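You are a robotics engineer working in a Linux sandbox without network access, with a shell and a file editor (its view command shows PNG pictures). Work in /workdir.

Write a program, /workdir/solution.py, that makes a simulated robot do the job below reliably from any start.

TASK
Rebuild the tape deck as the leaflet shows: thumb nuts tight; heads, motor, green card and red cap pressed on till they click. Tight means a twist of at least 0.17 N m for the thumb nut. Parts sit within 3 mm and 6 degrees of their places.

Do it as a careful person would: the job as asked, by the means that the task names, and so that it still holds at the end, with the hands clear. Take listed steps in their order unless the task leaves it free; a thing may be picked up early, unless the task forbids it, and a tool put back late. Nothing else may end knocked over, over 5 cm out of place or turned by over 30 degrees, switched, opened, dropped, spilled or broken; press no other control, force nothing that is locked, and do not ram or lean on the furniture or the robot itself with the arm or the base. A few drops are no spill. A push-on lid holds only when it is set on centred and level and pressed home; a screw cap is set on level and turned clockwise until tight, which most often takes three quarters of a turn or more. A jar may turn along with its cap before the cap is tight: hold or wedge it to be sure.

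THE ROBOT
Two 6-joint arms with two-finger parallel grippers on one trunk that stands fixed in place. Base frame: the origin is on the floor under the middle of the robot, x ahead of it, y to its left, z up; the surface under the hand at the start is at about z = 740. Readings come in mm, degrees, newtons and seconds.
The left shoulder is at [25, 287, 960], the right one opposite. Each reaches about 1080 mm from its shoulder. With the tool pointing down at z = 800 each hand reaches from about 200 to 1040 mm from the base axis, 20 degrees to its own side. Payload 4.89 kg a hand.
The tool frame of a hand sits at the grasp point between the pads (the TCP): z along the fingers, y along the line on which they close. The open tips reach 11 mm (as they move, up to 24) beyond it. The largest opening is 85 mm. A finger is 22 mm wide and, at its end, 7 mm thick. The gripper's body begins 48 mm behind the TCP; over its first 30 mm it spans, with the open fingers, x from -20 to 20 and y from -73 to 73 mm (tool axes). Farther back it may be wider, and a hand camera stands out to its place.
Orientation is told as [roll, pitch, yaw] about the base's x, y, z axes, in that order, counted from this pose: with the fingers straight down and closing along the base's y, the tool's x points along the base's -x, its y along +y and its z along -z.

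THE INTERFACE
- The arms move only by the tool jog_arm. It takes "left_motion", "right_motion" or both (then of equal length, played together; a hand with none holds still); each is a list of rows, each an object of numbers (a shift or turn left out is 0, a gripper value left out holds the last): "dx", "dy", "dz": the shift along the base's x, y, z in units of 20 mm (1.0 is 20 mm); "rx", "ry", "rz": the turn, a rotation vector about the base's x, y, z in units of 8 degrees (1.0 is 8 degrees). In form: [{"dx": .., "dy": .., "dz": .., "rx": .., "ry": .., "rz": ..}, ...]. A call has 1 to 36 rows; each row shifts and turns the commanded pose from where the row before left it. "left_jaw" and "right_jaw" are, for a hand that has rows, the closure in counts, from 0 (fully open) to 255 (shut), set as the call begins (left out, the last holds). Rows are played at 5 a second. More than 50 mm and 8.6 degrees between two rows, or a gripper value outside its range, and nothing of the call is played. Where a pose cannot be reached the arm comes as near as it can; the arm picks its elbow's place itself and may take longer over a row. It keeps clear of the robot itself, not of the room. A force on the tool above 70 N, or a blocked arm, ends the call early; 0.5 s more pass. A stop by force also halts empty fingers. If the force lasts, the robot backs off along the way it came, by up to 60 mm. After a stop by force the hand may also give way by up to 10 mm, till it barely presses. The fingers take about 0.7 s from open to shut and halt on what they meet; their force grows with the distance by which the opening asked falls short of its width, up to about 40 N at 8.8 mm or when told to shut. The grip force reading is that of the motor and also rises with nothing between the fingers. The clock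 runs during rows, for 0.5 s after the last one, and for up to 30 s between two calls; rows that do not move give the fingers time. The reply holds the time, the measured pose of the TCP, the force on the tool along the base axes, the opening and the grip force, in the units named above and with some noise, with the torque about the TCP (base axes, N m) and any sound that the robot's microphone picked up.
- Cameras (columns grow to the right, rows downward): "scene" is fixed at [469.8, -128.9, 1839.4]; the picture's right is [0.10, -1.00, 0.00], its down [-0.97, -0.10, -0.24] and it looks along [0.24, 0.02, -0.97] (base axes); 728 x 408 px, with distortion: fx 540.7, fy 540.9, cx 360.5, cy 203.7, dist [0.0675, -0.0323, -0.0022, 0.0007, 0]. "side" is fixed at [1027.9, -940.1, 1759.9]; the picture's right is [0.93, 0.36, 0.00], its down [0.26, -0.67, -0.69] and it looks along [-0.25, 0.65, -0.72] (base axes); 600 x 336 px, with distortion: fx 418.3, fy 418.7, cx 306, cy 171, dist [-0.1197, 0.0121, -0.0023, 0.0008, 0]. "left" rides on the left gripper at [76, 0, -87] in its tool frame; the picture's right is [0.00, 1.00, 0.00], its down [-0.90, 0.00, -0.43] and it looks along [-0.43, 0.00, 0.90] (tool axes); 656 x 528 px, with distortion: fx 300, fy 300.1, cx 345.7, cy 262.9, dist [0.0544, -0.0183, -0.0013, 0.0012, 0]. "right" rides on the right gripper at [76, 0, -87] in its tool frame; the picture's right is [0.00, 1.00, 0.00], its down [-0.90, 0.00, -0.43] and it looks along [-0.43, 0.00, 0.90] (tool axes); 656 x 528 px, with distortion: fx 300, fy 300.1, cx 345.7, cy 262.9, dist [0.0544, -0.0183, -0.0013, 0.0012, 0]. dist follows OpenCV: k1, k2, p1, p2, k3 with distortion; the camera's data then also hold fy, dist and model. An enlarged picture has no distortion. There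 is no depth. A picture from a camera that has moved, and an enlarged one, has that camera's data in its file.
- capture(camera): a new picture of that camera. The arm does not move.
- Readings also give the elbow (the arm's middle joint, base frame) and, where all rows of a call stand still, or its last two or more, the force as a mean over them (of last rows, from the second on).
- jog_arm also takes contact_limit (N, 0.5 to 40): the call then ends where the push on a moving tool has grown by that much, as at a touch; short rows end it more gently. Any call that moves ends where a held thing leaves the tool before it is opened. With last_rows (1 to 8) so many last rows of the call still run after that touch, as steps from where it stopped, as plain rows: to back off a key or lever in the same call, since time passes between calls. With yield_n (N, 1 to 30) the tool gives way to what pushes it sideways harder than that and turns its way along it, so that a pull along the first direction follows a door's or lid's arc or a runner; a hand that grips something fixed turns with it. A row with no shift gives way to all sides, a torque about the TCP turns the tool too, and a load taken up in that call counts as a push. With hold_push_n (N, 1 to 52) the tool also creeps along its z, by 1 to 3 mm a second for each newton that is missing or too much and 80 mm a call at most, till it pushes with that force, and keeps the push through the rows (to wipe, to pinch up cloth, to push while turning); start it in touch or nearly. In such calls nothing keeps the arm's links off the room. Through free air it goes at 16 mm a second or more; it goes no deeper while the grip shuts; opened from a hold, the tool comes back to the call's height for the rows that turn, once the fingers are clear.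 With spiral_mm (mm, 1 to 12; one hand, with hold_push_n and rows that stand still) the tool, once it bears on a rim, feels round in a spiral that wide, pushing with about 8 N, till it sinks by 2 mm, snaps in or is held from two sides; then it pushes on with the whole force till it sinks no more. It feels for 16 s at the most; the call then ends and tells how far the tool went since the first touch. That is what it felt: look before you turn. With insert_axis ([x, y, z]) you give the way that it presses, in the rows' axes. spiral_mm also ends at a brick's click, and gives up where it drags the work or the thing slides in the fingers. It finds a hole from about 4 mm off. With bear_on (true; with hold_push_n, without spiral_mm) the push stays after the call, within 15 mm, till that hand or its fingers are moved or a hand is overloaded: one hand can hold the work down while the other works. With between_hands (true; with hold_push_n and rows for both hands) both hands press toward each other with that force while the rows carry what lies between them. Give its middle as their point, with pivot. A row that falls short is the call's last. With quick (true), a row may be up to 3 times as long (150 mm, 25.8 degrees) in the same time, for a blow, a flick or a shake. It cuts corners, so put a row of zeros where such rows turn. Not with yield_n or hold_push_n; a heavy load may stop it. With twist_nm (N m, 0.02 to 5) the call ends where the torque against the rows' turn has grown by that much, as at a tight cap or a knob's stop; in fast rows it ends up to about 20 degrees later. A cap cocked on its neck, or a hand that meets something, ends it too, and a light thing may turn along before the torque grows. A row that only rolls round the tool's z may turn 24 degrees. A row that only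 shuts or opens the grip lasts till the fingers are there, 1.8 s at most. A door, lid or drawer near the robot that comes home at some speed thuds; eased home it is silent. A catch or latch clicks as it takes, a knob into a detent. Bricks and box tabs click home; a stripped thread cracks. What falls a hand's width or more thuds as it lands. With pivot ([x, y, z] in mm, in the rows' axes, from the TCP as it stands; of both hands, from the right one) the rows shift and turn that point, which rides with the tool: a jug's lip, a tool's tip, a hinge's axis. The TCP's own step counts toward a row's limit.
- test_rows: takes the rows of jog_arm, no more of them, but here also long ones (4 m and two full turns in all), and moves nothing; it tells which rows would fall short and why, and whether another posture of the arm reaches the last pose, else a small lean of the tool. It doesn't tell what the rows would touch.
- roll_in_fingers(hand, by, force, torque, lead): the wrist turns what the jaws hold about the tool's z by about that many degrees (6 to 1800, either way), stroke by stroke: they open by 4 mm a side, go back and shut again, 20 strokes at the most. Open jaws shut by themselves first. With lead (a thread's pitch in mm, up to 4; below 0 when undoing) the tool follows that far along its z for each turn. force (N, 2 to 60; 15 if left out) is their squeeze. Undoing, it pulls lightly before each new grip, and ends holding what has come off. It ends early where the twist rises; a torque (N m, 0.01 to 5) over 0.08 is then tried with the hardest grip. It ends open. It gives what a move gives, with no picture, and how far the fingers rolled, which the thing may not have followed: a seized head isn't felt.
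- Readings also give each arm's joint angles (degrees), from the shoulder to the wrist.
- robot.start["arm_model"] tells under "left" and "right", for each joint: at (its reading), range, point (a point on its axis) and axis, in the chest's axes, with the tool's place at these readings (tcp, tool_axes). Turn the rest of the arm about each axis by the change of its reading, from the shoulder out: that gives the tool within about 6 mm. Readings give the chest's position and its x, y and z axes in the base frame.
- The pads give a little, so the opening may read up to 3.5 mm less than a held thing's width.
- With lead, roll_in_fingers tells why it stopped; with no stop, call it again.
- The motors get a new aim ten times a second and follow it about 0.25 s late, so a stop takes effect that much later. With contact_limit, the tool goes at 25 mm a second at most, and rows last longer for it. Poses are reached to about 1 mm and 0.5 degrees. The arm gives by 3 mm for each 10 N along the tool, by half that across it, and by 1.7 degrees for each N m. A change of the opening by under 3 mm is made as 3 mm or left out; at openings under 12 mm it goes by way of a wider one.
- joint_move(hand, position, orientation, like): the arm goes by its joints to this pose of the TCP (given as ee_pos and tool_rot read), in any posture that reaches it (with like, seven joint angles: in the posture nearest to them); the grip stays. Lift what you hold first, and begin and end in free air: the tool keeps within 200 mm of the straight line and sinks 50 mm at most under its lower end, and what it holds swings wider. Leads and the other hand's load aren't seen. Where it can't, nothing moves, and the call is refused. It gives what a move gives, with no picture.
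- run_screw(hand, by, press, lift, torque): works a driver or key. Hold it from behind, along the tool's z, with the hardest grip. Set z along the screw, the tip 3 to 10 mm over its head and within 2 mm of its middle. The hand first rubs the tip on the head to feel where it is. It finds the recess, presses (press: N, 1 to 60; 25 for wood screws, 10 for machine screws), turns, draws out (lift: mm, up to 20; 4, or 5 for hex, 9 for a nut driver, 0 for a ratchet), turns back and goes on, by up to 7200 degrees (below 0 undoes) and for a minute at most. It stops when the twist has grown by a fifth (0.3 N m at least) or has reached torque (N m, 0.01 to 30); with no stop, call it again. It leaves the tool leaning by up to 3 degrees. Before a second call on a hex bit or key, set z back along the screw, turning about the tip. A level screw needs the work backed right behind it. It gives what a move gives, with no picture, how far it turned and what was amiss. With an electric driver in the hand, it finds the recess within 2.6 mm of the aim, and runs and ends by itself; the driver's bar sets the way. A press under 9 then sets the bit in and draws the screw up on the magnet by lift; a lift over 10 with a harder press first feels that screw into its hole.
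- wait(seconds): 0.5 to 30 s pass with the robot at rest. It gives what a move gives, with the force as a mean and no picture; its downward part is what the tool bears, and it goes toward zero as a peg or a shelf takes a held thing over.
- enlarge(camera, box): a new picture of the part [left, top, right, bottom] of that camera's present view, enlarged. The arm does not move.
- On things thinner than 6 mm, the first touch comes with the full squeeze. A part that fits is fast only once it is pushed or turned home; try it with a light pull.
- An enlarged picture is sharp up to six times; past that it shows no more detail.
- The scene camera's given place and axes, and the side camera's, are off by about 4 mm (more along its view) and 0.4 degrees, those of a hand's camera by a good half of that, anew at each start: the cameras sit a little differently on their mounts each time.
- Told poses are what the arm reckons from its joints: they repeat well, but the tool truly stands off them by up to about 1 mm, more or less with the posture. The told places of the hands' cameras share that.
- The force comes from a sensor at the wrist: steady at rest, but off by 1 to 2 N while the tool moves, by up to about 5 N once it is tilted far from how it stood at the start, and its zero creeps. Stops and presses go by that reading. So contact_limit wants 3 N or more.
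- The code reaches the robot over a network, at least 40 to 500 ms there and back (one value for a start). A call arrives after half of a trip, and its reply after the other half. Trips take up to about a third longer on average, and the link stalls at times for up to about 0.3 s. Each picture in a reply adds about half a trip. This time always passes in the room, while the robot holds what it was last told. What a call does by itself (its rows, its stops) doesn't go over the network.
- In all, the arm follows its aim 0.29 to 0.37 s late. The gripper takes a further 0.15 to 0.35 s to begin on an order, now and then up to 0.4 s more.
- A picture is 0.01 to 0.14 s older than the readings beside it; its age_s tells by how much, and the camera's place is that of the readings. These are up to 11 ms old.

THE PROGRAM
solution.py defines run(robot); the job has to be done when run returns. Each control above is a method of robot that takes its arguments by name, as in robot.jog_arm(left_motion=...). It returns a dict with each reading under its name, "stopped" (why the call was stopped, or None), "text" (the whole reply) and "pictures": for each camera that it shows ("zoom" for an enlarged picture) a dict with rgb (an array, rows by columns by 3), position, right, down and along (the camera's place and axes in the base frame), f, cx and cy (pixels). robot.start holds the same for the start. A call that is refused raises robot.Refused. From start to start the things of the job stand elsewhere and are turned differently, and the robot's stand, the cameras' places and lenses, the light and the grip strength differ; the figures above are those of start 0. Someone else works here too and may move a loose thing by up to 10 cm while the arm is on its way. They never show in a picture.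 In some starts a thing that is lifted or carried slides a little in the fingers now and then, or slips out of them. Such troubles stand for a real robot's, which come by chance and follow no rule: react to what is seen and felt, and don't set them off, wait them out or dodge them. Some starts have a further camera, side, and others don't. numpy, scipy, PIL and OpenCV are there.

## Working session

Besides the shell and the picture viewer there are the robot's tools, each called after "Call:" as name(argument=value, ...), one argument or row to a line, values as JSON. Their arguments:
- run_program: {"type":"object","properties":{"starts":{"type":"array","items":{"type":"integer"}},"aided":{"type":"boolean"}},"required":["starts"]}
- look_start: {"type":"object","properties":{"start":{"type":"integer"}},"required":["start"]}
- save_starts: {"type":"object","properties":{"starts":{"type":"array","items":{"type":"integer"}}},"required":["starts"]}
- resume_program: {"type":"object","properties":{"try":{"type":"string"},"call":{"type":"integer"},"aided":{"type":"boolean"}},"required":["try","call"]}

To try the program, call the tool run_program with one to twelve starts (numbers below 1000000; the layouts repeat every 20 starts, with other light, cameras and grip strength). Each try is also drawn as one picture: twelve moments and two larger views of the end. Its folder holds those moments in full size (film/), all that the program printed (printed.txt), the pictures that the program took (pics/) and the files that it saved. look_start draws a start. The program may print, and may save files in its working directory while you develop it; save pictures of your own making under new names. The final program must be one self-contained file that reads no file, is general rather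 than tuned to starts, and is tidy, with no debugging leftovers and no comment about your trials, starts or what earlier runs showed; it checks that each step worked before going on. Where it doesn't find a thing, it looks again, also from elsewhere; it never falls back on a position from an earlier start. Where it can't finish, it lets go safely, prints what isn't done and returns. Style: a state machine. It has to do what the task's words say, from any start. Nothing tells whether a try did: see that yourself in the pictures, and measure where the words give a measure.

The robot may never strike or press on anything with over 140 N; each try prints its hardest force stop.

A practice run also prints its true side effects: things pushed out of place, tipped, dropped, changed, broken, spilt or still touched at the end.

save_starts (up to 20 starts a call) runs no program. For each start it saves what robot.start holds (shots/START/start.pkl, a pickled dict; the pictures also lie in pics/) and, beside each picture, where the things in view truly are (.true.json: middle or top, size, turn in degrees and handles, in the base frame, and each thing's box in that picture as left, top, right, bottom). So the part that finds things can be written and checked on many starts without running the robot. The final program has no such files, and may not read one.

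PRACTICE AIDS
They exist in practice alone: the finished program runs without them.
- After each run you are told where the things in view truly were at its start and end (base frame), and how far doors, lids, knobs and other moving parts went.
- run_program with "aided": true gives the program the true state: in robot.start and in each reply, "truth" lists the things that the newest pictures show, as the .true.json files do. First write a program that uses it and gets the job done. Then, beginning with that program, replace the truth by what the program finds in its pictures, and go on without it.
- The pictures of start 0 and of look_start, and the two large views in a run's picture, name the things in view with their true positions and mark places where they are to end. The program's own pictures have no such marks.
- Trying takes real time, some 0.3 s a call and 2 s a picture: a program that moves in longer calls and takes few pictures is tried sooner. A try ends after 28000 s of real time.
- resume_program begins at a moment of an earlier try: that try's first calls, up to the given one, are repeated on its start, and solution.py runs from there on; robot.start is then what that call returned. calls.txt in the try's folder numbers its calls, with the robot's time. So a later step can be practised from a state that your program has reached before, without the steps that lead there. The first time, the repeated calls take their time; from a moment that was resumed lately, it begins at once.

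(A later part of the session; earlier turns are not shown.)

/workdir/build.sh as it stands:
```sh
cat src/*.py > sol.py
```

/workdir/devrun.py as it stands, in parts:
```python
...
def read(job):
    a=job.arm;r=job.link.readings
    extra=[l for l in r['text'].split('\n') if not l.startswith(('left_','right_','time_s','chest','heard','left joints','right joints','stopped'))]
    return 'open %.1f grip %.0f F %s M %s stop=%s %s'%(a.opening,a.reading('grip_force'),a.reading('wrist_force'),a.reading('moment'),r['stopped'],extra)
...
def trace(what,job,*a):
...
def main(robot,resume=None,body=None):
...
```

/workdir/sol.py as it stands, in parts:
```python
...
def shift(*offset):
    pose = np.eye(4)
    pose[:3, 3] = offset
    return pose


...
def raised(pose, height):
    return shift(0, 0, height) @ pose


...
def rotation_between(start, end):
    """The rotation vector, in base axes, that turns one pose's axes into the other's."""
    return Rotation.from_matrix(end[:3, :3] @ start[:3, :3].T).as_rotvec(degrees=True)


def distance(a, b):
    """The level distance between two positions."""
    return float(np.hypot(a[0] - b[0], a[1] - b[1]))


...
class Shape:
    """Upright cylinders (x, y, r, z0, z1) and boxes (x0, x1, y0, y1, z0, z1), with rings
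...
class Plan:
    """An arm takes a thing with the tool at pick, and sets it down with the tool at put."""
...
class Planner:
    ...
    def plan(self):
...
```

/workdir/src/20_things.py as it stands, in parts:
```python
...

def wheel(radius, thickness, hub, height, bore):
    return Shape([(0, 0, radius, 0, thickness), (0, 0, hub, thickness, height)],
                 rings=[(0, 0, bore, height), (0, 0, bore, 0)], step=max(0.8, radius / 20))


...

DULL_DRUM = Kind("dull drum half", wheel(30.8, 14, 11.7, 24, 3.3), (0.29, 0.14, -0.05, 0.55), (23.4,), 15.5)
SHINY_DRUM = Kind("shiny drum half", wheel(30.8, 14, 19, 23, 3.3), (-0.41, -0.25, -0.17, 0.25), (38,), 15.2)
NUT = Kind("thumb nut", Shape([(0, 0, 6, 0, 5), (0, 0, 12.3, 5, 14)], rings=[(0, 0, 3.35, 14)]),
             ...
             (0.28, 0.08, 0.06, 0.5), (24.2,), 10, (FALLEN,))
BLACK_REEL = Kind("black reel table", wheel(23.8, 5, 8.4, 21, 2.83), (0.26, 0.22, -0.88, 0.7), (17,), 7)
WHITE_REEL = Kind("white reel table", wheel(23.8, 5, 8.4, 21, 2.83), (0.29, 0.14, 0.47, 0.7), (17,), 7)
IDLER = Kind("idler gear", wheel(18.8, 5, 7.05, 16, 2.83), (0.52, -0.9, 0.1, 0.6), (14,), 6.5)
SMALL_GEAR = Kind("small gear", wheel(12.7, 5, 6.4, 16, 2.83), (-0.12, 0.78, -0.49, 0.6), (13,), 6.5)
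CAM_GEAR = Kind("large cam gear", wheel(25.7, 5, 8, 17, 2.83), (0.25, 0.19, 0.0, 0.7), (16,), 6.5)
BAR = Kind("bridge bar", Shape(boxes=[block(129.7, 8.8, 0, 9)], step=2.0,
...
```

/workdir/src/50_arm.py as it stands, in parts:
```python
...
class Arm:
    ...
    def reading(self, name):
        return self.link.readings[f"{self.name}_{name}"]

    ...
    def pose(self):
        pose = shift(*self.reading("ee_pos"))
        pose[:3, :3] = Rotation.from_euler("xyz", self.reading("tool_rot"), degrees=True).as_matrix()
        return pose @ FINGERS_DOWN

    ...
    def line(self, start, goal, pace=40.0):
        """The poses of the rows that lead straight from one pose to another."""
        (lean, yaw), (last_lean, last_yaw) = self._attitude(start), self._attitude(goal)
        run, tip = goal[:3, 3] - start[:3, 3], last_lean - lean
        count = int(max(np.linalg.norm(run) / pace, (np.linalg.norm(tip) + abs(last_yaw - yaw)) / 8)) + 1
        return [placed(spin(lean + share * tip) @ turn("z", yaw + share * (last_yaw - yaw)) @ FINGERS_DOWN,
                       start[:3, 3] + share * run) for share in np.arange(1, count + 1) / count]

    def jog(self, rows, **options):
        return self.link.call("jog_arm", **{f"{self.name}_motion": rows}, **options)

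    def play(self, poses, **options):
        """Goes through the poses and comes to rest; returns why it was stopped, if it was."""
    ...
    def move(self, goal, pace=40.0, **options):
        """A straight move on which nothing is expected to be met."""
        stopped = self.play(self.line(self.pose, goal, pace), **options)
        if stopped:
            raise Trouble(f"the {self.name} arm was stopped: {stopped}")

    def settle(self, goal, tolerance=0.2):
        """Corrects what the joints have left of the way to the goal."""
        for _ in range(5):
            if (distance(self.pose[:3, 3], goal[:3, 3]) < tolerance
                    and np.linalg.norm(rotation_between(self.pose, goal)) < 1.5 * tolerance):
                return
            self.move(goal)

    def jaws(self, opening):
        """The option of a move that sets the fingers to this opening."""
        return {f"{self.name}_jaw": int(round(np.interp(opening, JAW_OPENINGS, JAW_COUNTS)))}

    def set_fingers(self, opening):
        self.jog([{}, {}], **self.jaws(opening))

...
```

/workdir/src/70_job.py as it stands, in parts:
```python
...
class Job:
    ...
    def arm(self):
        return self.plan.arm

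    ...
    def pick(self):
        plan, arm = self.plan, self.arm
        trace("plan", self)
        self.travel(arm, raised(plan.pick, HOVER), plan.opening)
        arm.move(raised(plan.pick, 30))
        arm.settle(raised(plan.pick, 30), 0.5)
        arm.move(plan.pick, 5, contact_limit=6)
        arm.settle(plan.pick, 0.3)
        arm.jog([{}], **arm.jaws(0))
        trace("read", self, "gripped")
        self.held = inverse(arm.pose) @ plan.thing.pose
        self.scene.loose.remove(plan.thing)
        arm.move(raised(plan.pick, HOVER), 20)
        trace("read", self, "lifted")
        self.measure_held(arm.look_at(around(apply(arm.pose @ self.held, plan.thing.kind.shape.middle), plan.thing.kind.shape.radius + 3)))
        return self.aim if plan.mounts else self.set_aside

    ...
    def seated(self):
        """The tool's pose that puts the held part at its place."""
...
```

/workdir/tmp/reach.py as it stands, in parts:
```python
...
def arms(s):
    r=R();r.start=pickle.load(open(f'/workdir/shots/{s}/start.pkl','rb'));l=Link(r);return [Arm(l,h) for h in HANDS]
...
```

```bash
cd /workdir && python3 - <<'E'
s=open('src/20_things.py').read()
s=s.replace('''def wheel(radius, thickness, hub, height, bore):
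    return Shape([(0, 0, radius, 0, thickness), (0, 0, hub, thickness, height)],
                 rings=[(0, 0, bore, height), (0, 0, bore, 0)], step=max(0.8, radius / 20))
''','''def drum(hub, height):
    return Shape([(0, 0, 30.8, 0, 14), (0, 0, hub, 14, height)],
                 rings=[(0, 0, 3.3, height), (0, 0, 3.3, 0)], step=1.5)


def gear(radius, hub, height):
    return Shape([(0, 0, radius - 1.4, 0, 5), (0, 0, hub, 5, height)], step=0.8,
                 rings=[(0, 0, 2.83, height), (0, 0, 2.83, 0), (0, 0, radius, 0), (0, 0, radius, 5)])
''')
for a,b in (('wheel(30.8, 14, 11.7, 24, 3.3)','drum(11.7, 24)'),('wheel(30.8, 14, 19, 23, 3.3)','drum(19, 23)'),('wheel(23.8, 5, 8.4, 21, 2.83)','gear(25, 8, 21)'),('wheel(18.8, 5, 7.05, 16, 2.83)','gear(20, 6.9, 16)'),('wheel(12.7, 5, 6.4, 16, 2.83)','gear(14, 6.4, 16)'),('wheel(25.7, 5, 8, 17, 2.83)','gear(27, 7.9, 17)')): s=s.replace(a,b)
open('src/20_things.py','w').write(s)
s=open('src/50_arm.py').read()
a=s.index('    def settle');b=s.index('    def jaws')
s=s[:a]+'''    def settle(self, goal):
        """Corrects what is left of the way to the goal; the arm ignores steps of under a millimetre."""
        for _ in range(2):
            if (distance(self.pose[:3, 3], goal[:3, 3]) > 0.35
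                    or np.linalg.norm(rotation_between(self.pose, goal)) > 0.4):
                self.play([raised(goal, 4), goal])

'''+s[b:]
open('src/50_arm.py','w').write(s)
s=open('src/70_job.py').read()
s=s.replace("        arm.settle(raised(plan.pick, 30), 0.5)\n","").replace("        arm.settle(plan.pick, 0.3)\n","")
open('src/70_job.py','w').write(s)
E
sh build.sh
cat > tmp/exp_sp.py <<'E'
import devrun
from devrun import *
def upto(job,name='lower'):
    st=job.find
    while st.__name__!=name:
        devrun.trace('state',job,st);st=st()
def show(job,seat,tag): devrun.trace('seat',job,seat,'%s t=%.1f'%(tag,job.link.readings['time_s']))
def enter(job,off):
    a=job.arm;st=job.step;seat=job.seated()
    entry=shift(*off,0)@raised(seat,st.pin_top-st.place[2]+4)
    a.move(raised(entry,8),20);a.move(entry);a.settle(entry);show(job,seat,'entry')
    return seat
def nut(job):
    P=devrun.P
    upto(job);a=job.arm
    for off in ((2,0),(0,-1.2),(0,0)):
        seat=enter(job,off)
        a.play(a.line(a.pose,shift(*off,0)@raised(seat,-3),4),contact_limit=8);show(job,seat,'lowered')
        a.jog([{}]*2,hold_push_n=10,spiral_mm=3);show(job,seat,'spiral')
        a.jog([{}]*2);show(job,seat,'rest')
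    # own strokes
    P(a.reading('joint angles'))
    def q(): return a.reading('joint angles')[6]
    a.set_fingers(34)
    for k in range(12):
        n=int((q()+165)/24);a.jog([{'rz':3.0}]*n+[{}]);show(job,seat,'back q=%.0f'%q())
        a.jog([{}],**a.jaws(0));show(job,seat,'grip')
        n=int((165-q())/23)
        r=a.jog([{'rz':-23/8,'dz':-23/360/20}]*n+[{}],twist_nm=0.1,quick=True);show(job,seat,'turn q=%.0f'%q())
        if r['stopped']: break
        a.set_fingers(34)
    for tw in (0.2,0.3,0.4,0.5,0.7,1.0):
        a.set_fingers(34);a.jog([{'rz':2.0}]*2+[{}]);a.jog([{},{},{}],**a.jaws(0));show(job,seat,'grip')
        a.jog([{'rz':-2/8}]*20+[{}],twist_nm=tw);show(job,seat,'tw %.1f q=%.1f'%(tw,q()))
        a.jog([{}]*3);show(job,seat,'rest')
E
cat > solution.py <<'E'
import sys; sys.path[:0]=['/workdir','/workdir/tmp']
import devrun,exp_sp
def run(robot): devrun.main(robot,resume=('010_start28',107),body=exp_sp.nut)
E
```

```text
(no output)
```

Call:
resume_program(
  try="runs/010_start28",
  call=107,
)

```text
start 28: the program ran to its end; ended at 408 s after 85 calls; force stops 0; side effects: td nut0 is still touched; picture: runs/012_start28/film.png
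truly, at the start (base frame, mm): deck chassis middle [688.0, 76.0, 779.0], turned -87.0 degrees; dull drum half middle [835.0, 463.0, 752.0], turned -24.0 degrees; shiny drum half middle [884.0, -264.0, 751.0], turned 48.0 degrees; large cam gear middle [501.0, 397.0, 749.0], turned -31.0 degrees; reel table middle [637.0, -298.0, 751.0], turned -70.0 degrees; reel table middle [627.0, 282.0, 751.0], turned -99.0 degrees; idler gear middle [770.0, -120.0, 748.0], turned -67.0 degrees; small gear middle [697.0, 298.0, 748.0], turned -79.0 degrees; guide roller middle [556.0, -167.0, 750.0], turned -17.0 degrees; guide roller middle [836.0, 7.0, 750.0], turned 69.0 degrees; pinch roller middle [589.0, -143.0, 751.0], turned -83.0 degrees; bridge bar middle [549.0, 133.0, 744.0], turned -85.0 degrees; roller cap middle [502.0, 263.0, 745.0], turned -20.0 degrees; loading motor middle [783.0, -373.0, 752.0], turned 65.0 degrees; erase head middle [693.0, 350.0, 747.0], turned -134.0 degrees; audio head middle [491.0, 139.0, 748.0], turned -40.0 degrees
truly, at the end (base frame, mm): deck chassis middle [688.0, 76.0, 779.0], turned -87.0 degrees; dull drum half middle [722.0, 107.0, 782.0], turned 176.0 degrees; shiny drum half middle [723.0, 107.0, 795.0], turned 80.0 degrees; large cam gear middle [501.0, 397.0, 749.0], turned -31.0 degrees; reel table middle [637.0, -298.0, 751.0], turned -70.0 degrees; reel table middle [627.0, 282.0, 751.0], turned -99.0 degrees; idler gear middle [770.0, -120.0, 748.0], turned -67.0 degrees; small gear middle [697.0, 298.0, 748.0], turned -79.0 degrees; guide roller middle [556.0, -167.0, 750.0], turned -17.0 degrees; guide roller middle [836.0, 7.0, 750.0], turned 69.0 degrees; pinch roller middle [589.0, -143.0, 751.0], turned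 -83.0 degrees; bridge bar middle [549.0, 133.0, 744.0], turned -85.0 degrees; roller cap middle [502.0, 263.0, 745.0], turned -20.0 degrees; loading motor middle [783.0, -373.0, 752.0], turned 65.0 degrees; erase head middle [693.0, 350.0, 747.0], turned -134.0 degrees; audio head middle [491.0, 139.0, 748.0], turned -40.0 degrees
```

```bash
cd /workdir && cat > lg.sh <<'E'
sed -e 's/stopped in row \([0-9]*\) ([a-z]* hand): the force on the tool changed by as much as was asked/TOUCH\1/' -e 's/stop=None \[\]//' -e 's/  */ /g' runs/$1*/log.txt | cut -c1-${2:-230}
E
sh lg.sh 012 330
```

```text
== find [thumb nut] call 107 t=207 real=0
 #1 [('pinch rol', 0.92), ('guide rol', 0.9), ('thumb nut', 0.94)]
 #2 fit [ 535.25 -104.45 740. ] support [0.94]
== pick [thumb nut] call 110 t=210 real=4
 plan right 0.0 w25 (535,-104,766 y30 l-0) (722,108,832 y33 l-0) mounts
 gripped open 23.9 grip 37 F [0.5, -0.8, 0.5] M [0.11, 0.05, 0.01] 
 lifted open 23.9 grip 37 F [0.6, -0.2, -0.5] M [0.04, 0.09, 0.01] 
 #3 held [-0.18 0.71 25.8 ] change [-0.14 0.33 0. 0. 0.01 0. ] support 0.94
== aim [thumb nut] call 116 t=222 real=11
 #4 held [-0.35 0.68 25.81] change [-0.17 -0.03 0. -0. 0.03 -0. ] support 0.89
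 #5 deck change [-0.01 -0. 0.06 -0. -0. -0.07] support 0.95
 entry t=230.3 off [ 2.22 -0. 13.37 0.17 -0.08 0.07] open 23.9 grip 37 F [0.4, -0.3, 0.0] M [0.06, 0.05, 0.01] 
 lowered t=232.1 off [ 2.22 -0. 9.97 -0.14 -0.16 -0.33] open 23.9 grip 37 F [0.6, -0.3, 0.8] M [0.07, 0.11, 0.01] stop=TOUCH4; the commanded pose now lies on the row's line, as far along as the tool got []
 spiral t=239.8 off [-0.08 -0.2 6.57 0.22 -0.17 -0.23] open 23.9 grip 37 F [1.9, 0.0, 1.2] M [0.1, 0.12, 0.02] stop=stopped in row 2 (right hand): it sank and bears again, or is held from two sides; the commanded pose is now the measured one ['the right tool went since the first touch: [-2.3, -0.4, -3.5]']
 rest t=241.2 off [-0.08 -0.2 6.57 0.36 -0.2 -0.23] open 23.9 grip 36 F [1.0, 0.2, 0.4] M [0.09, 0.11, 0.0] 
 entry t=247.0 off [ 0.02 -1.8 14.07 -0.17 -0.3 0.27] open 23.9 grip 37 F [0.3, -0.3, 0.6] M [0.06, 0.04, 0.01] 
 lowered t=248.8 off [ 1.02 -0.9 6.17 0.25 -0.39 0.27] open 23.9 grip 37 F [4.3, 1.0, -5.5] M [0.0, -0.08, 0.0] stop=TOUCH5; the commanded pose now lies on the row's line, as far along as the tool got []
 spiral t=255.1 off [ 0.72 -0.5 6.17 -0.13 0.2 0.17] open 23.9 grip 37 F [0.1, -1.2, 1.0] M [0.09, 0.08, 0.01] stop=stopped in row 2 (right hand): it sank and bears again, or is held from two sides; the commanded pose is now the measured one ['the right tool went since the first touch: [0.4, 0.4, -0.1]']
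 rest t=256.4 off [ 0.62 -0.5 6.17 -0.13 0.2 0.17] open 23.9 grip 37 F [0.3, -1.5, 0.7] M [0.09, 0.08, 0.01] 
 entry t=262.3 off [-0.48 -0.2 14.57 0.5 -0.22 0.17] open 23.9 grip 37 F [0.7, -0.7, 0.3] M [0.12, 0.09, 0.01] 
 lowered t=264.2 off [-0.18 -0.5 5.97 -0.05 0.25 0.17] open 23.9 grip 37 F [0.0, -0.8, 2.0] M [0.12, 0.05, -0.01] stop=TOUCH5; the commanded pose now lies on the row's line, as far along as the tool got []
 spiral t=268.9 off [-0.28 -0.6 5.97 0.28 -0.25 0.17] open 23.9 grip 37 F [1.0, -0.3, 1.7] M [0.06, 0.09, 0.0] stop=stopped in row 2 (right hand): it sank and bears again, or is held from two sides; the commanded pose is now the measured one ['the right tool went since the first touch: [-0.1, -0.1, 0.0]']
 rest t=270.3 off [-0.28 -0.6 5.97 0.28 -0.25 0.17] open 23.9 grip 37 F [0.8, 0.3, 1.2] M [0.05, 0.08, 0.0] 
[29.4, 57.4, 0.0, 48.9, 106.5, 90.1, -3.6]
 back q=-148 t=274.4 off [ -0.38 -0.4 5.67 0.39 0.38 144.27] open 35.0 grip 0 F [0.6, -0.3, 0.7] M [0.05, 0.07, 0.02] 
 grip t=276.1 off [ -0.48 0.1 5.97 0.43 0.25 144.27] open 23.9 grip 36 F [0.9, 2.6, 0.7] M [0.1, 0.08, 0.0] 
 turn q=152 t=280.7 off [ 0.12 -1.2 5.17 -0.45 -0.65 -154.93] open 23.9 grip 37 F [0.4, -3.5, 0.6] M [0.15, 0.13, 0.03] 
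 back q=-161 t=286.2 off [ -0.08 -0.5 4.67 0.63 0.55 157.27] open 35.0 grip 0 F [0.5, -0.5, 0.5] M [0.08, 0.08, 0.01] 
 grip t=287.8 off [ -0.08 -0.5 4.77 0.63 0.55 157.17] open 23.9 grip 37 F [0.4, -0.6, 0.6] M [0.08, 0.06, 0.01] 
 turn q=161 t=291.8 off [ 0.02 -0.8 3.97 -0.43 -0.75 -164.83] open 23.9 grip 36 F [1.2, -0.5, 1.3] M [0.09, 0.07, 0.02] 
 back q=-151 t=297.3 off [ -0.28 -0.5 3.47 0.39 0.39 147.17] open 35.0 grip 0 F [0.6, -0.7, 0.7] M [0.1, 0.07, -0.01] 
 grip t=298.8 off [ -0.18 -0.3 3.67 0.26 0.35 147.17] open 23.9 grip 37 F [0.8, -0.1, 1.0] M [0.11, 0.08, 0.01] 
 turn q=149 t=302.6 off [ 0.12 -1.1 2.47 -0.33 -0.75 -152.03] open 23.9 grip 37 F [0.9, -0.8, 3.6] M [0.07, 0.07, 0.03] 
 back q=-164 t=308.3 off [ -0.38 -0.7 1.97 0.49 0.51 160.07] open 35.0 grip 0 F [0.5, -0.5, 0.7] M [0.07, 0.05, 0.0] 
 grip t=309.8 off [ -0.38 -0.8 2.07 0.44 0.64 159.97] open 23.9 grip 37 F [0.7, -0.8, 0.9] M [0.08, 0.07, -0.04] 
 turn q=159 t=314.3 off [ -0.08 -1. 0.87 -0.21 -0.76 -162.03] open 23.9 grip 37 F [0.9, -0.5, 0.8] M [0.07, 0.07, -0.03] 
 back q=-154 t=319.8 off [ -0.18 -0.8 0.67 0.47 0.58 150.27] open 35.0 grip 0 F [0.6, -0.6, 0.4] M [0.09, 0.08, 0.0] 
 grip t=321.4 off [ -0.18 -0.5 0.67 0.47 0.58 150.17] open 23.9 grip 37 F [0.7, 0.8, 0.8] M [0.1, 0.07, -0.01] 
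 turn q=146 t=325.2 off [ 0.12 -1. -0.03 -0.12 -0.54 -149.13] open 23.9 grip 37 F [5.3, 1.4, 2.3] M [0.11, 0.22, 0.02] 
 back q=-143 t=330.9 off [ -0.48 -0.8 -0.43 0.65 0.41 139.17] open 35.0 grip 0 F [0.6, -0.5, 0.7] M [0.09, 0.09, -0.01] 
 grip t=332.7 off [ -0.48 -0.6 -0.23 0.65 0.41 139.07] open 23.9 grip 36 F [0.9, 0.9, 1.0] M [0.03, 0.1, -0.01] 
 turn q=-8 t=335.0 off [ 1.12 -0.2 -0.73 0.48 -0.34 4.37] open 23.9 grip 37 F [-0.2, -0.4, 1.2] M [0.06, 0.04, -0.03] stop=stopped in row 7 (right hand): the torque grew by the amount asked; the commanded pose is now the measured one []
 grip t=340.5 off [ 0.72 0.1 -0.63 0.63 -0.12 36.57] open 23.9 grip 37 F [-1.7, 0.2, 0.5] M [0.1, 0.08, 0.0] 
 tw 0.2 q=-0.2 t=345.7 off [ 1.22 -0.3 -0.73 0.55 -0.32 -3.23] open 23.9 grip 36 F [1.0, -0.5, 0.5] M [0.05, 0.12, 0.02] 
 rest t=347.2 off [ 1.22 -0.3 -0.73 0.55 -0.32 -3.23] open 23.9 grip 36 F [1.1, -0.4, 0.5] M [0.04, 0.14, 0.0] 
 grip t=352.8 off [ 0.82 0.1 -0.43 0.62 -0.16 28.77] open 23.9 grip 37 F [-1.3, 0.8, 1.0] M [0.05, 0.1, 0.01] 
 tw 0.3 q=7.6 t=357.9 off [ 1.22 -0.4 -0.53 0.52 -0.36 -11.03] open 23.9 grip 36 F [0.7, -0.7, 0.9] M [0.06, 0.1, 0.0] 
 rest t=359.5 off [ 1.22 -0.4 -0.53 0.52 -0.36 -11.03] open 23.9 grip 37 F [0.8, -0.7, 0.9] M [0.06, 0.12, -0.01] 
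 grip t=364.8 off [ 0.92 -0.1 -0.43 0.68 -0.14 20.57] open 23.9 grip 37 F [-1.3, 0.8, 0.5] M [0.09, 0.05, 0.01] 
 tw 0.4 q=15.9 t=370.0 off [ 1.22 -0.6 -0.53 0.59 -0.36 -19.33] open 23.9 grip 36 F [0.7, -0.3, 0.4] M [0.03, 0.07, 0.01] 
 rest t=371.5 off [ 1.22 -0.6 -0.53 0.59 -0.36 -19.33] open 23.9 grip 36 F [0.6, -0.3, 0.4] M [0.0, 0.07, 0.0] 
 grip t=376.9 off [ 0.92 -0.2 -0.53 0.73 -0.26 12.47] open 23.9 grip 37 F [-0.4, 0.6, 0.7] M [0.08, 0.12, 0.01] 
 tw 0.5 q=23.8 t=382.1 off [ 1.12 -0.7 -0.63 0.53 -0.31 -27.23] open 23.9 grip 37 F [0.6, -0.6, 0.3] M [0.05, 0.09, 0.01] 
 rest t=383.7 off [ 1.12 -0.7 -0.63 0.53 -0.31 -27.23] open 23.9 grip 37 F [0.7, -0.6, 0.1] M [0.08, 0.1, 0.0] 
 grip t=389.2 off [ 1.12 -0.2 -0.43 0.59 -0.15 4.77] open 23.9 grip 38 F [0.8, -0.2, 1.2] M [0.02, 0.09, 0.0] 
 tw 0.7 q=32.0 t=394.4 off [ 1.52 -0.7 -0.63 0.51 -0.35 -35.43] open 23.9 grip 37 F [0.1, -3.2, 1.1] M [0.04, 0.06, 0.02] 
 rest t=395.9 off [ 1.52 -0.7 -0.63 0.51 -0.35 -35.43] open 23.9 grip 37 F [-0.1, -3.3, 1.2] M [0.06, 0.05, 0.02] 
 grip t=401.4 off [ 1.62 -0.1 -0.33 0.49 -0.24 -3.53] open 23.9 grip 37 F [1.5, -2.2, 0.8] M [-0.01, 0.02, -0.02] 
 tw 1.0 q=40.0 t=406.6 off [ 1.52 -0.9 -0.43 0.39 -0.4 -43.43] open 23.9 grip 37 F [0.2, -2.8, 0.6] M [-0.01, 0.09, 0.03] 
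 rest t=408.2 off [ 1.52 -0.9 -0.43 0.39 -0.4 -43.43] open 23.9 grip 37 F [0.0, -3.0, 0.7] M [0.03, 0.07, 0.02] 
```

```bash
cd /workdir && tail -2 runs/012_start28/calls.txt && cat >> tmp/exp_sp.py <<'E'
def nut2(job):
    P=devrun.P;a=job.arms[1];job.plan=Plan(0,a,None,25,30,None);seat=a.pose
    def q(): return a.reading('joint angles')[6]
    a.set_fingers(34);n=int((q()+165)/24);a.jog([{'rz':3.0}]*n+[{}]);a.jog([{},{},{}],**a.jaws(0));show(job,seat,'grip q=%.0f'%q())
    for k in range(4):
        r=a.jog([{'rz':-1.0}]*min(35,int((165-q())/8))+[{}],twist_nm=0.1);show(job,seat,'turn q=%.1f'%q())
        if r['stopped']: break
        a.set_fingers(34);n=int((q()+165)/24);a.jog([{'rz':3.0}]*n+[{}]);a.jog([{},{},{}],**a.jaws(0));show(job,seat,'grip q=%.0f'%q())
    a.jog([{}]*3);show(job,seat,'rest')
    for k in range(14):
        a.jog([{'rz':-1/8}]*2+[{}]*3);show(job,seat,'step q=%.1f'%q())
    for tw in (0.2,0.3,0.5):
        a.set_fingers(34);a.jog([{'rz':2.0}]*2+[{}]);a.jog([{},{},{}],**a.jaws(0));show(job,seat,'grip q=%.1f'%q())
        a.jog([{'rz':-1/8}]*30+[{}],twist_nm=tw);show(job,seat,'tw %.1f q=%.1f'%(tw,q()))
        a.jog([{}]*3);show(job,seat,'rest')
E
cat > solution.py <<'E'
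import sys; sys.path[:0]=['/workdir','/workdir/tmp']
import devrun,exp_sp
def run(robot): devrun.main(robot,resume=('010_start28',107),body=exp_sp.nut2)
E
```

```text
191 406.6 s jog_arm
192 408.2 s jog_arm
```

Call:
resume_program(
  try="runs/012_start28",
  call=192,
)

```text
start 28: the program ran to its end; ended at 577 s after 49 calls; force stops 0; side effects: none; picture: runs/013_start28/film.png
truly, at the start (base frame, mm): deck chassis middle [688.0, 76.0, 779.0], turned -87.0 degrees; dull drum half middle [835.0, 463.0, 752.0], turned -24.0 degrees; shiny drum half middle [884.0, -264.0, 751.0], turned 48.0 degrees; large cam gear middle [501.0, 397.0, 749.0], turned -31.0 degrees; reel table middle [637.0, -298.0, 751.0], turned -70.0 degrees; reel table middle [627.0, 282.0, 751.0], turned -99.0 degrees; idler gear middle [770.0, -120.0, 748.0], turned -67.0 degrees; small gear middle [697.0, 298.0, 748.0], turned -79.0 degrees; guide roller middle [556.0, -167.0, 750.0], turned -17.0 degrees; guide roller middle [836.0, 7.0, 750.0], turned 69.0 degrees; pinch roller middle [589.0, -143.0, 751.0], turned -83.0 degrees; bridge bar middle [549.0, 133.0, 744.0], turned -85.0 degrees; roller cap middle [502.0, 263.0, 745.0], turned -20.0 degrees; loading motor middle [783.0, -373.0, 752.0], turned 65.0 degrees; erase head middle [693.0, 350.0, 747.0], turned -134.0 degrees; audio head middle [491.0, 139.0, 748.0], turned -40.0 degrees
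truly, at the end (base frame, mm): deck chassis middle [653.0, 77.0, 779.0], turned -80.0 degrees; dull drum half middle [684.0, 113.0, 782.0], turned 98.0 degrees; shiny drum half middle [683.0, 113.0, 795.0], turned -46.0 degrees; large cam gear middle [501.0, 397.0, 749.0], turned -31.0 degrees; reel table middle [637.0, -298.0, 751.0], turned -70.0 degrees; reel table middle [627.0, 282.0, 751.0], turned -99.0 degrees; idler gear middle [770.0, -120.0, 748.0], turned -67.0 degrees; small gear middle [697.0, 298.0, 748.0], turned -79.0 degrees; guide roller middle [556.0, -167.0, 750.0], turned -17.0 degrees; guide roller middle [836.0, 7.0, 750.0], turned 69.0 degrees; pinch roller middle [589.0, -143.0, 751.0], turned -83.0 degrees; bridge bar middle [538.0, 132.0, 744.0], turned -80.0 degrees; roller cap middle [502.0, 263.0, 745.0], turned -20.0 degrees; loading motor middle [783.0, -373.0, 752.0], turned 65.0 degrees; erase head middle [693.0, 350.0, 747.0], turned -134.0 degrees; audio head middle [491.0, 139.0, 748.0], turned -40.0 degrees
```

```bash
cd /workdir && sh lg.sh 013 250
```

```text
 grip q=-161 t=441.5 off [ 0. -0.3 -0.1 0.31 0.33 -24.3 ] open 0.0 grip 30 F [0.5, -0.4, 0.7] M [0.06, 0.07, -0.01] 
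 turn q=119.2 t=449.7 off [ 0. -0.5 0. -0.02 0.61 55.9 ] open 0.0 grip 30 F [0.6, -0.4, 0.5] M [0.06, 0.07, 0.0] 
 grip q=-144 t=457.1 off [ 0.1 -0.3 0.2 0.11 0.44 -40.5 ] open 0.0 grip 30 F [0.2, -0.5, 0.3] M [0.06, 0.02, -0.01] 
 turn q=135.4 t=465.3 off [ 0.1 -0.2 0.5 0.08 0.45 39.6 ] open 0.0 grip 30 F [0.5, -0.5, 0.8] M [0.07, 0.08, -0.02] 
 grip q=-153 t=473.0 off [ -0.3 -0.3 0.1 0.01 0.32 -32.1 ] open 0.0 grip 29 F [0.4, -0.1, 1.0] M [0.02, 0.06, -0.01] 
 turn q=127.3 t=481.1 off [ 0.1 -0.5 0.6 0.14 0.4 47.7 ] open 0.0 grip 30 F [0.6, -0.7, 0.5] M [0.09, 0.08, -0.01] 
 grip q=-160 t=488.9 off [ -0.2 -0.4 0.3 0.02 0.22 -24.5 ] open 0.0 grip 30 F [0.6, -0.3, 0.7] M [0.04, 0.1, -0.02] 
 turn q=119.5 t=497.0 off [ 0.1 0.2 0.6 -0.02 0.61 55.6 ] open 0.0 grip 29 F [0.4, -0.3, 0.3] M [0.04, 0.06, -0.03] 
 grip q=-144 t=504.5 off [ 0.2 0.1 0.6 0.21 0.47 -40.5 ] open 0.0 grip 30 F [0.0, -0.5, 0.2] M [0.07, 0.0, -0.02] 
 rest t=506.1 off [ 0.2 0.1 0.6 0.21 0.47 -40.5 ] open 0.0 grip 30 F [0.0, -0.4, 0.4] M [0.07, 0.0, -0.03] 
 step q=-142.7 t=508.1 off [ 0.2 0.1 0.7 0.22 0.46 -42.1 ] open 0.0 grip 30 F [0.3, -0.1, 0.5] M [0.03, 0.05, -0.02] 
 step q=-140.7 t=510.1 off [ 0.2 0.1 0.6 0.23 0.46 -44.2 ] open 0.0 grip 30 F [0.5, 0.0, 0.3] M [0.01, 0.08, -0.01] 
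 step q=-138.7 t=512.1 off [ 0.2 0.1 0.6 0.23 0.46 -46.2 ] open 0.0 grip 30 F [0.7, -0.4, 0.3] M [0.08, 0.1, -0.01] 
 step q=-136.8 t=514.0 off [ 0.2 0.1 0.6 0.24 0.45 -48.1 ] open 0.0 grip 30 F [0.3, -0.2, 0.2] M [0.03, 0.06, 0.0] 
 step q=-134.8 t=516.0 off [ 0.2 0.1 0.6 0.25 0.45 -50.1 ] open 0.0 grip 30 F [0.6, -0.5, 0.6] M [0.07, 0.08, -0.01] 
 step q=-132.8 t=518.0 off [ 0.2 0.1 0.5 0.26 0.45 -52.1 ] open 0.0 grip 30 F [0.3, -0.4, 0.3] M [0.06, 0.04, -0.01] 
 step q=-130.8 t=519.9 off [ 0.2 0.1 0.5 0.27 0.45 -54. ] open 0.0 grip 30 F [0.6, -0.4, 0.6] M [0.07, 0.09, -0.02] 
 step q=-128.7 t=521.9 off [ 0.2 0.1 0.5 0.28 0.44 -56.1 ] open 0.0 grip 30 F [0.6, -0.4, 0.8] M [0.08, 0.1, -0.02] 
 step q=-126.8 t=523.9 off [ 0.2 0.1 0.5 0.28 0.44 -58. ] open 0.0 grip 30 F [0.5, -0.5, 0.3] M [0.07, 0.07, -0.03] 
 step q=-124.8 t=525.8 off [ 0.2 0.1 0.5 0.29 0.43 -60. ] open 0.0 grip 29 F [0.6, -0.4, 0.2] M [0.06, 0.1, -0.02] 
 step q=-122.8 t=527.8 off [ 0.2 0.1 0.5 0.3 0.43 -62.1 ] open 0.0 grip 30 F [0.8, -0.4, 0.6] M [0.06, 0.12, -0.02] 
 step q=-120.7 t=529.7 off [ 0.2 0.1 0.4 0.31 0.43 -64.1 ] open 0.0 grip 30 F [0.4, -0.3, 0.4] M [0.06, 0.05, -0.01] 
 step q=-118.7 t=531.7 off [ 0.2 0.1 0.4 0.32 0.53 -66.1 ] open 0.0 grip 30 F [0.5, -0.4, 0.4] M [0.05, 0.07, -0.01] 
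 step q=-116.8 t=533.7 off [ 0.2 0.1 0.4 0.33 0.52 -68. ] open 0.0 grip 30 F [0.3, -0.4, 0.6] M [0.05, 0.06, -0.02] 
 grip q=-148.5 t=539.4 off [ 0.1 0. 0.4 0.39 0.1 -36.4 ] open 0.0 grip 30 F [0.5, -0.1, 0.5] M [0.04, 0.07, -0.02] 
 tw 0.2 q=-118.7 t=546.5 off [ 0.3 -0.1 0.4 0.53 -0. -66. ] open 0.0 grip 30 F [0.5, 0.1, 0.7] M [-0.02, 0.06, -0.02] 
 rest t=548.1 off [ 0.3 -0.1 0.4 0.53 -0. -66. ] open 0.0 grip 29 F [0.4, -0.1, 0.6] M [0.02, 0.06, -0.02] 
 grip q=-150.6 t=553.6 off [ 0.4 -0.1 0.4 0.49 0.14 -34.3 ] open 0.0 grip 30 F [0.5, -0.1, 0.3] M [0.02, 0.08, -0.01] 
 tw 0.3 q=-120.4 t=560.8 off [ -0.2 -0.3 0.5 0.53 0.11 -64.4 ] open 0.0 grip 30 F [0.5, -0.3, 0.1] M [0.04, 0.07, -0.01] 
 rest t=562.4 off [ -0.2 -0.3 0.5 0.53 0.11 -64.4 ] open 0.0 grip 30 F [0.6, -0.1, 0.3] M [0.02, 0.09, -0.02] 
 grip q=-152.8 t=568.1 off [ -0.2 -0.6 0.4 0.48 0.15 -32.1 ] open 0.0 grip 30 F [0.8, -0.4, 0.0] M [0.07, 0.12, -0.01] 
 tw 0.5 q=-122.6 t=575.2 off [ -0.2 -0.7 0.2 0.63 0.12 -62.19] open 0.0 grip 29 F [0.2, -0.1, 0.4] M [0.02, 0.03, 0.01] 
 rest t=576.8 off [ -0.1 -0.7 0.2 0.63 0.12 -62.19] open 0.0 grip 30 F [0.3, -0.4, 0.4] M [0.04, 0.05, 0.0] 
```

View /workdir/runs/013_start28/film.png

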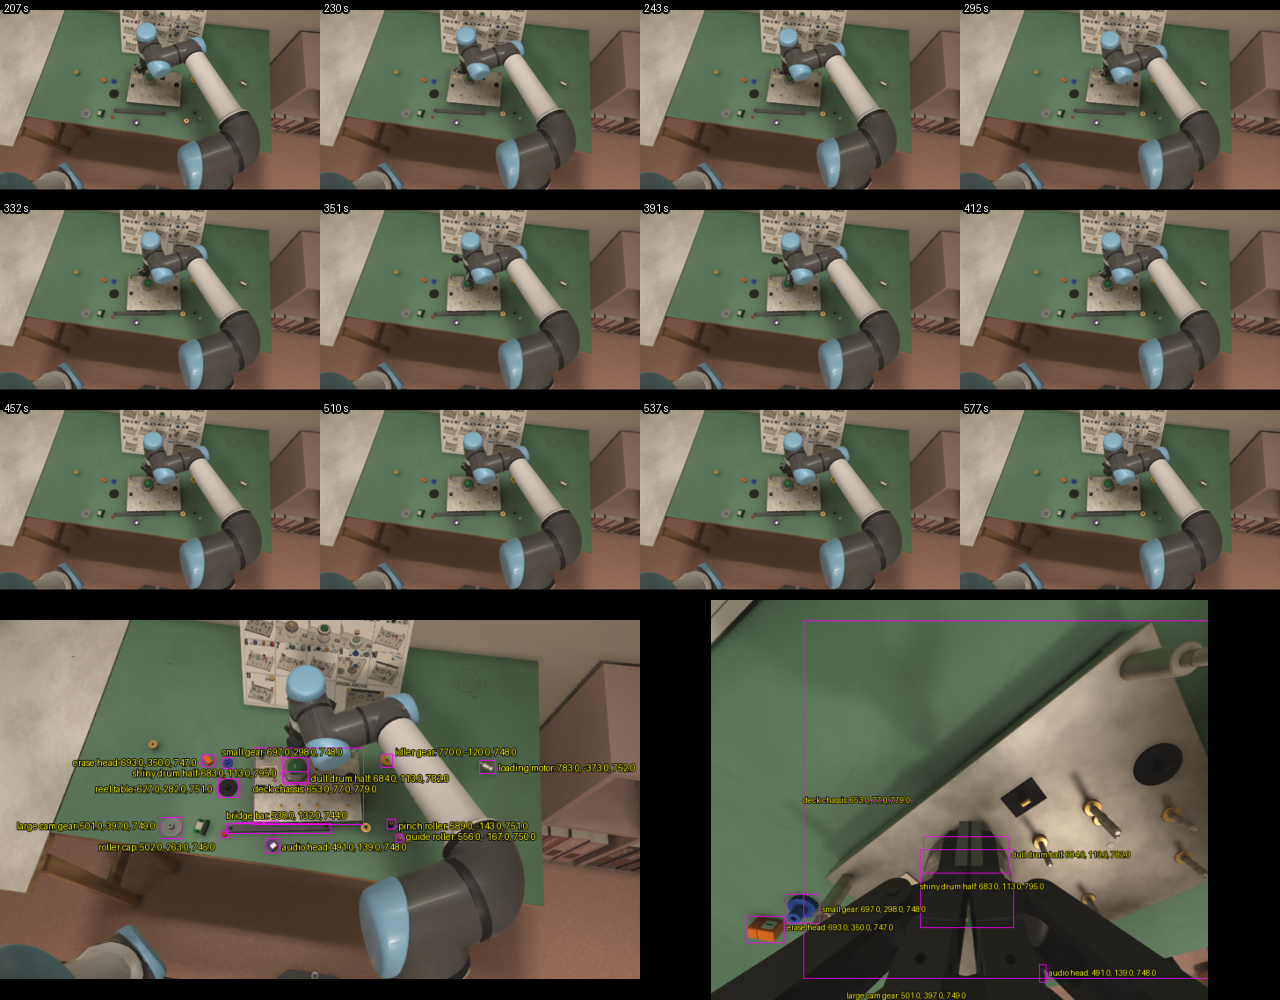

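```bash
cd /workdir && ls runs/013_start28 runs/013_start28/film; sed -n '186,200p' runs/013_start28/calls.txt; cat runs/013_start28/printed.txt | head; diff <(head -192 runs/013_start28/calls.txt) <(head -192 runs/012_start28/calls.txt) | head
```

```text
runs/013_start28:
calls.txt
film
film.png
log.txt
printed.txt
solution.py

runs/013_start28/film:
00_207s.png
01_230s.png
02_243s.png
03_295s.png
04_332s.png
05_351s.png
06_391s.png
07_412s.png
08_457s.png
09_510s.png
10_537s.png
11_577s.png
186 419.8 s jog_arm
187 421.4 s jog_arm
188 423.1 s jog_arm
189 424.7 s jog_arm
190 426.9 s jog_arm
191 432.1 s jog_arm
192 433.6 s jog_arm
193 435.4 s jog_arm
194 439.3 s jog_arm
195 441.5 s jog_arm
196 449.7 s jog_arm
197 451.6 s jog_arm
198 455.0 s jog_arm
199 457.1 s jog_arm
200 465.3 s jog_arm
115,192c115,192
< 115 221.6 s jog_arm
< 116 221.9 s enlarge
< 117 225.1 s jog_arm
< 118 225.4 s enlarge
< 119 227.0 s jog_arm
< 120 228.4 s jog_arm
< 121 230.0 s jog_arm
< 122 231.8 s jog_arm
< 123 241.6 s jog_arm
```

```bash
cd /workdir && for d in runs/009_*; do stat -c '%y %n' $d/calls.txt $(ls -tr $d/*.pkl $d/pics/* 2>/dev/null | head -1) | cut -c12-19,36-; done; nproc; free -g | head -2
```

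```text
00:00:00 runs/009_start20/calls.txt
00:00:00 runs/009_start20/pics/049_zoom.png
00:00:00 runs/009_start21/calls.txt
00:00:00 runs/009_start21/pics/051_zoom.png
00:00:00 runs/009_start22/calls.txt
00:00:00 runs/009_start22/pics/050_zoom.png
00:00:00 runs/009_start23/calls.txt
00:00:00 runs/009_start23/pics/050_zoom.png
00:00:00 runs/009_start24/calls.txt
00:00:00 runs/009_start24/pics/050_zoom.png
00:00:00 runs/009_start25/calls.txt
00:00:00 runs/009_start25/pics/049_zoom.png
00:00:00 runs/009_start26/calls.txt
00:00:00 runs/009_start26/pics/051_zoom.png
00:00:00 runs/009_start27/calls.txt
00:00:00 runs/009_start27/pics/049_zoom.png
00:00:00 runs/009_start28/calls.txt
00:00:00 runs/009_start28/pics/052_zoom.png
00:00:00 runs/009_start29/calls.txt
00:00:00 runs/009_start29/pics/049_zoom.png
2
               total        used        free      shared  buff/cache   available
Mem:               3           0           3           0           0           3
```

```bash
cd /workdir && cat >> tmp/exp_sp.py <<'E'
def nut3(job):
    P=devrun.P;a=job.arms[1];job.plan=Plan(0,a,None,25,30,None);seat=a.pose
    def q(): return a.reading('joint angles')[6]
    a.jog([{'rz':2.0}]*3+[{}]);a.jog([{},{},{}],**a.jaws(0));show(job,seat,'grip q=%.1f'%q())
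    for k in range(12):
        a.jog([{'rz':-1/8}]*(1 if k<6 else 3)+[{}]*3);show(job,seat,'step q=%.1f'%q())
    for tw in (0.2,0.3,0.5,0.8):
        a.set_fingers(34);a.jog([{'rz':2.0}]*2+[{}]);a.jog([{},{},{}],**a.jaws(0));show(job,seat,'grip q=%.1f'%q())
        a.jog([{'rz':-1/8}]*30+[{}],twist_nm=tw);show(job,seat,'tw %.1f q=%.1f'%(tw,q()))
        a.jog([{}]*3);show(job,seat,'rest')
    a.set_fingers(34)
E
cat > solution.py <<'E'
import sys; sys.path[:0]=['/workdir','/workdir/tmp']
import devrun,exp_sp
def run(robot): devrun.main(robot,resume=('010_start28',107),body=exp_sp.nut3)
E
```

```text
(no output)
```

Call:
resume_program(
  try="runs/010_start28",
  call=138,
)

```text
start 28: the program ran to its end; ended at 497 s after 35 calls; force stops 0; side effects: none; picture: runs/014_start28/film.png
truly, at the start (base frame, mm): deck chassis middle [688.0, 76.0, 779.0], turned -87.0 degrees; dull drum half middle [835.0, 463.0, 752.0], turned -24.0 degrees; shiny drum half middle [884.0, -264.0, 751.0], turned 48.0 degrees; large cam gear middle [501.0, 397.0, 749.0], turned -31.0 degrees; reel table middle [637.0, -298.0, 751.0], turned -70.0 degrees; reel table middle [627.0, 282.0, 751.0], turned -99.0 degrees; idler gear middle [770.0, -120.0, 748.0], turned -67.0 degrees; small gear middle [697.0, 298.0, 748.0], turned -79.0 degrees; guide roller middle [556.0, -167.0, 750.0], turned -17.0 degrees; guide roller middle [836.0, 7.0, 750.0], turned 69.0 degrees; pinch roller middle [589.0, -143.0, 751.0], turned -83.0 degrees; bridge bar middle [549.0, 133.0, 744.0], turned -85.0 degrees; roller cap middle [502.0, 263.0, 745.0], turned -20.0 degrees; loading motor middle [783.0, -373.0, 752.0], turned 65.0 degrees; erase head middle [693.0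, 350.0, 747.0], turned -134.0 degrees; audio head middle [491.0, 139.0, 748.0], turned -40.0 degrees
truly, at the end (base frame, mm): deck chassis middle [687.0, 77.0, 779.0], turned -87.0 degrees; dull drum half middle [722.0, 109.0, 782.0], turned 177.0 degrees; shiny drum half middle [722.0, 108.0, 795.0], turned 80.0 degrees; large cam gear middle [501.0, 397.0, 749.0], turned -31.0 degrees; reel table middle [637.0, -298.0, 751.0], turned -70.0 degrees; reel table middle [627.0, 282.0, 751.0], turned -99.0 degrees; idler gear middle [770.0, -120.0, 748.0], turned -67.0 degrees; small gear middle [697.0, 298.0, 748.0], turned -79.0 degrees; guide roller middle [556.0, -167.0, 750.0], turned -17.0 degrees; guide roller middle [836.0, 7.0, 750.0], turned 69.0 degrees; pinch roller middle [589.0, -143.0, 751.0], turned -83.0 degrees; bridge bar middle [549.0, 133.0, 744.0], turned -85.0 degrees; roller cap middle [502.0, 263.0, 745.0], turned -20.0 degrees; loading motor middle [783.0, -373.0, 752.0], turned 65.0 degrees; erase head middle [693.0, 350.0, 747.0], turned -134.0 degrees; audio head middle [491.0, 139.0, 748.0], turned -40.0 degrees
```

```bash
cd /workdir && sh lg.sh 014 220
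```

```text
 grip q=-34.1 t=415.4 off [ 0.3 0.1 0.4 -0.08 -0.07 48.1 ] open 23.9 grip 36 F [0.3, -0.6, 1.0] M [0.06, -0.08, -0.03] 
 step q=-33.4 t=417.1 off [ 0.2 0.1 0.4 -0.01 -0.14 47.4 ] open 23.9 grip 37 F [0.9, -0.2, 0.8] M [0.11, 0.08, 0.15] 
 step q=-32.6 t=418.9 off [ 0.2 0.1 0.4 -0.1 -0.21 46.7 ] open 23.9 grip 37 F [0.0, -0.4, 0.9] M [-0.02, 0.08, 0.19] 
 step q=-31.4 t=420.7 off [ 0.2 0.1 0.3 -0.18 -0.27 45.4 ] open 23.9 grip 37 F [0.0, -0.7, 0.9] M [0.02, 0.05, 0.21] 
 step q=-30.6 t=422.5 off [ 0.3 0.1 0.2 -0.21 0.1 44.6 ] open 23.9 grip 37 F [0.4, -0.7, 0.5] M [0.03, -0.05, 0.11] 
 step q=-29.2 t=424.2 off [ 0.3 0.2 0.2 -0.21 0.1 43.3 ] open 23.9 grip 37 F [0.6, -0.4, 0.4] M [-0.02, -0.13, 0.09] 
 step q=-28.4 t=426.0 off [ 0.3 0.2 0.2 -0.29 0.04 42.4 ] open 23.9 grip 37 F [0.9, -0.1, 0.4] M [0.08, 0.16, 0.12] 
 step q=-25.4 t=428.2 off [ 0.2 0. 0.1 0.03 -0.23 39.4 ] open 23.9 grip 37 F [0.3, -0.9, 0.5] M [0.03, -0.04, 0.14] 
 step q=-22.3 t=430.3 off [ 0.3 0.1 0.1 -0. -0. 36.3] open 23.9 grip 37 F [1.0, -0.7, 0.6] M [0.19, 0.21, 0.06] 
 step q=-19.4 t=432.5 off [ 0.3 0.1 0. -0.03 -0.14 33.4 ] open 23.9 grip 37 F [-0.3, -0.3, 1.7] M [0.02, 0.05, 0.23] 
 step q=-16.2 t=434.6 off [ 0.2 0.1 0. -0.12 -0.19 30.2 ] open 23.9 grip 37 F [0.4, -0.9, 0.8] M [0.11, 0.12, 0.12] 
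 step q=-13.5 t=436.8 off [ 0.3 0.1 -0.1 -0.24 0.22 27.4 ] open 23.9 grip 36 F [0.0, 0.1, 0.5] M [0.07, -0.01, 0.15] 
 step q=-10.5 t=438.9 off [ 0.3 0.2 -0.1 -0.27 0.08 24.5 ] open 23.9 grip 37 F [0.9, -1.1, 0.8] M [0.01, 0.12, 0.12] 
 grip q=-42.1 t=444.5 off [ 0.3 0.2 0.1 -0.22 0.08 56.2 ] open 23.9 grip 37 F [0.3, -0.2, 0.6] M [0.13, -0.03, 0.03] 
 tw 0.2 q=-35.8 t=448.1 off [ 0.4 0.4 0. -0.16 -0.13 49.9 ] open 23.9 grip 37 F [0.5, -0.3, 0.4] M [0.06, 0.08, -0.22] stop=stopped in row 8 (right hand): the torque grew by the amount asked; the commanded pose is now th
 rest t=449.6 off [ 0.4 0.4 0. -0.16 -0.13 50.2 ] open 23.9 grip 37 F [0.9, -0.3, 0.6] M [0.08, 0.24, -0.07] 
 grip q=-68.5 t=454.9 off [ 0.2 0.4 0.2 -0.12 -0.18 82.7 ] open 23.9 grip 37 F [-0.1, -0.2, 0.5] M [0.01, 0.26, 0.04] 
 tw 0.3 q=-38.9 t=463.7 off [ 0.3 0.8 0.1 -0.16 -0.28 53. ] open 23.9 grip 37 F [0.2, -0.3, 1.5] M [0.05, 0.12, 0.22] 
 rest t=465.2 off [ 0.3 0.8 0.1 -0.24 -0.35 52.8 ] open 23.9 grip 37 F [0.7, -0.1, 0.9] M [0.12, 0.29, 0.09] 
 grip q=-70.3 t=470.7 off [ 0.1 0.7 0.2 -0.08 -0.34 84.5 ] open 23.9 grip 36 F [-2.2, -1.7, 1.8] M [0.1, -0.03, 0.02] 
 tw 0.5 q=-40.7 t=479.1 off [ 0.4 1. 0. -0.16 -0.29 54.8 ] open 23.9 grip 37 F [0.1, 0.0, 0.8] M [-0.01, 0.14, 0.18] 
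 rest t=480.7 off [ 0.4 1. 0. -0.16 -0.29 54.6 ] open 23.9 grip 37 F [0.5, 0.0, 0.7] M [0.11, 0.23, 0.05] 
 grip q=-72.3 t=486.0 off [ 0.1 0.8 0.1 -0.02 -0.25 86.5 ] open 23.9 grip 37 F [-1.7, -1.1, 0.8] M [0.17, -0.16, -0.02] 
 tw 0.8 q=-42.7 t=493.1 off [ 0.3 0.9 0.1 -0.08 -0.37 56.8 ] open 23.9 grip 37 F [0.4, -0.2, 0.6] M [0.02, -0.06, 0.18] 
 rest t=494.7 off [ 0.3 0.9 0.1 -0.08 -0.37 56.6 ] open 23.9 grip 37 F [0.5, -0.2, 0.9] M [-0.02, 0.2, 0.12] 
```

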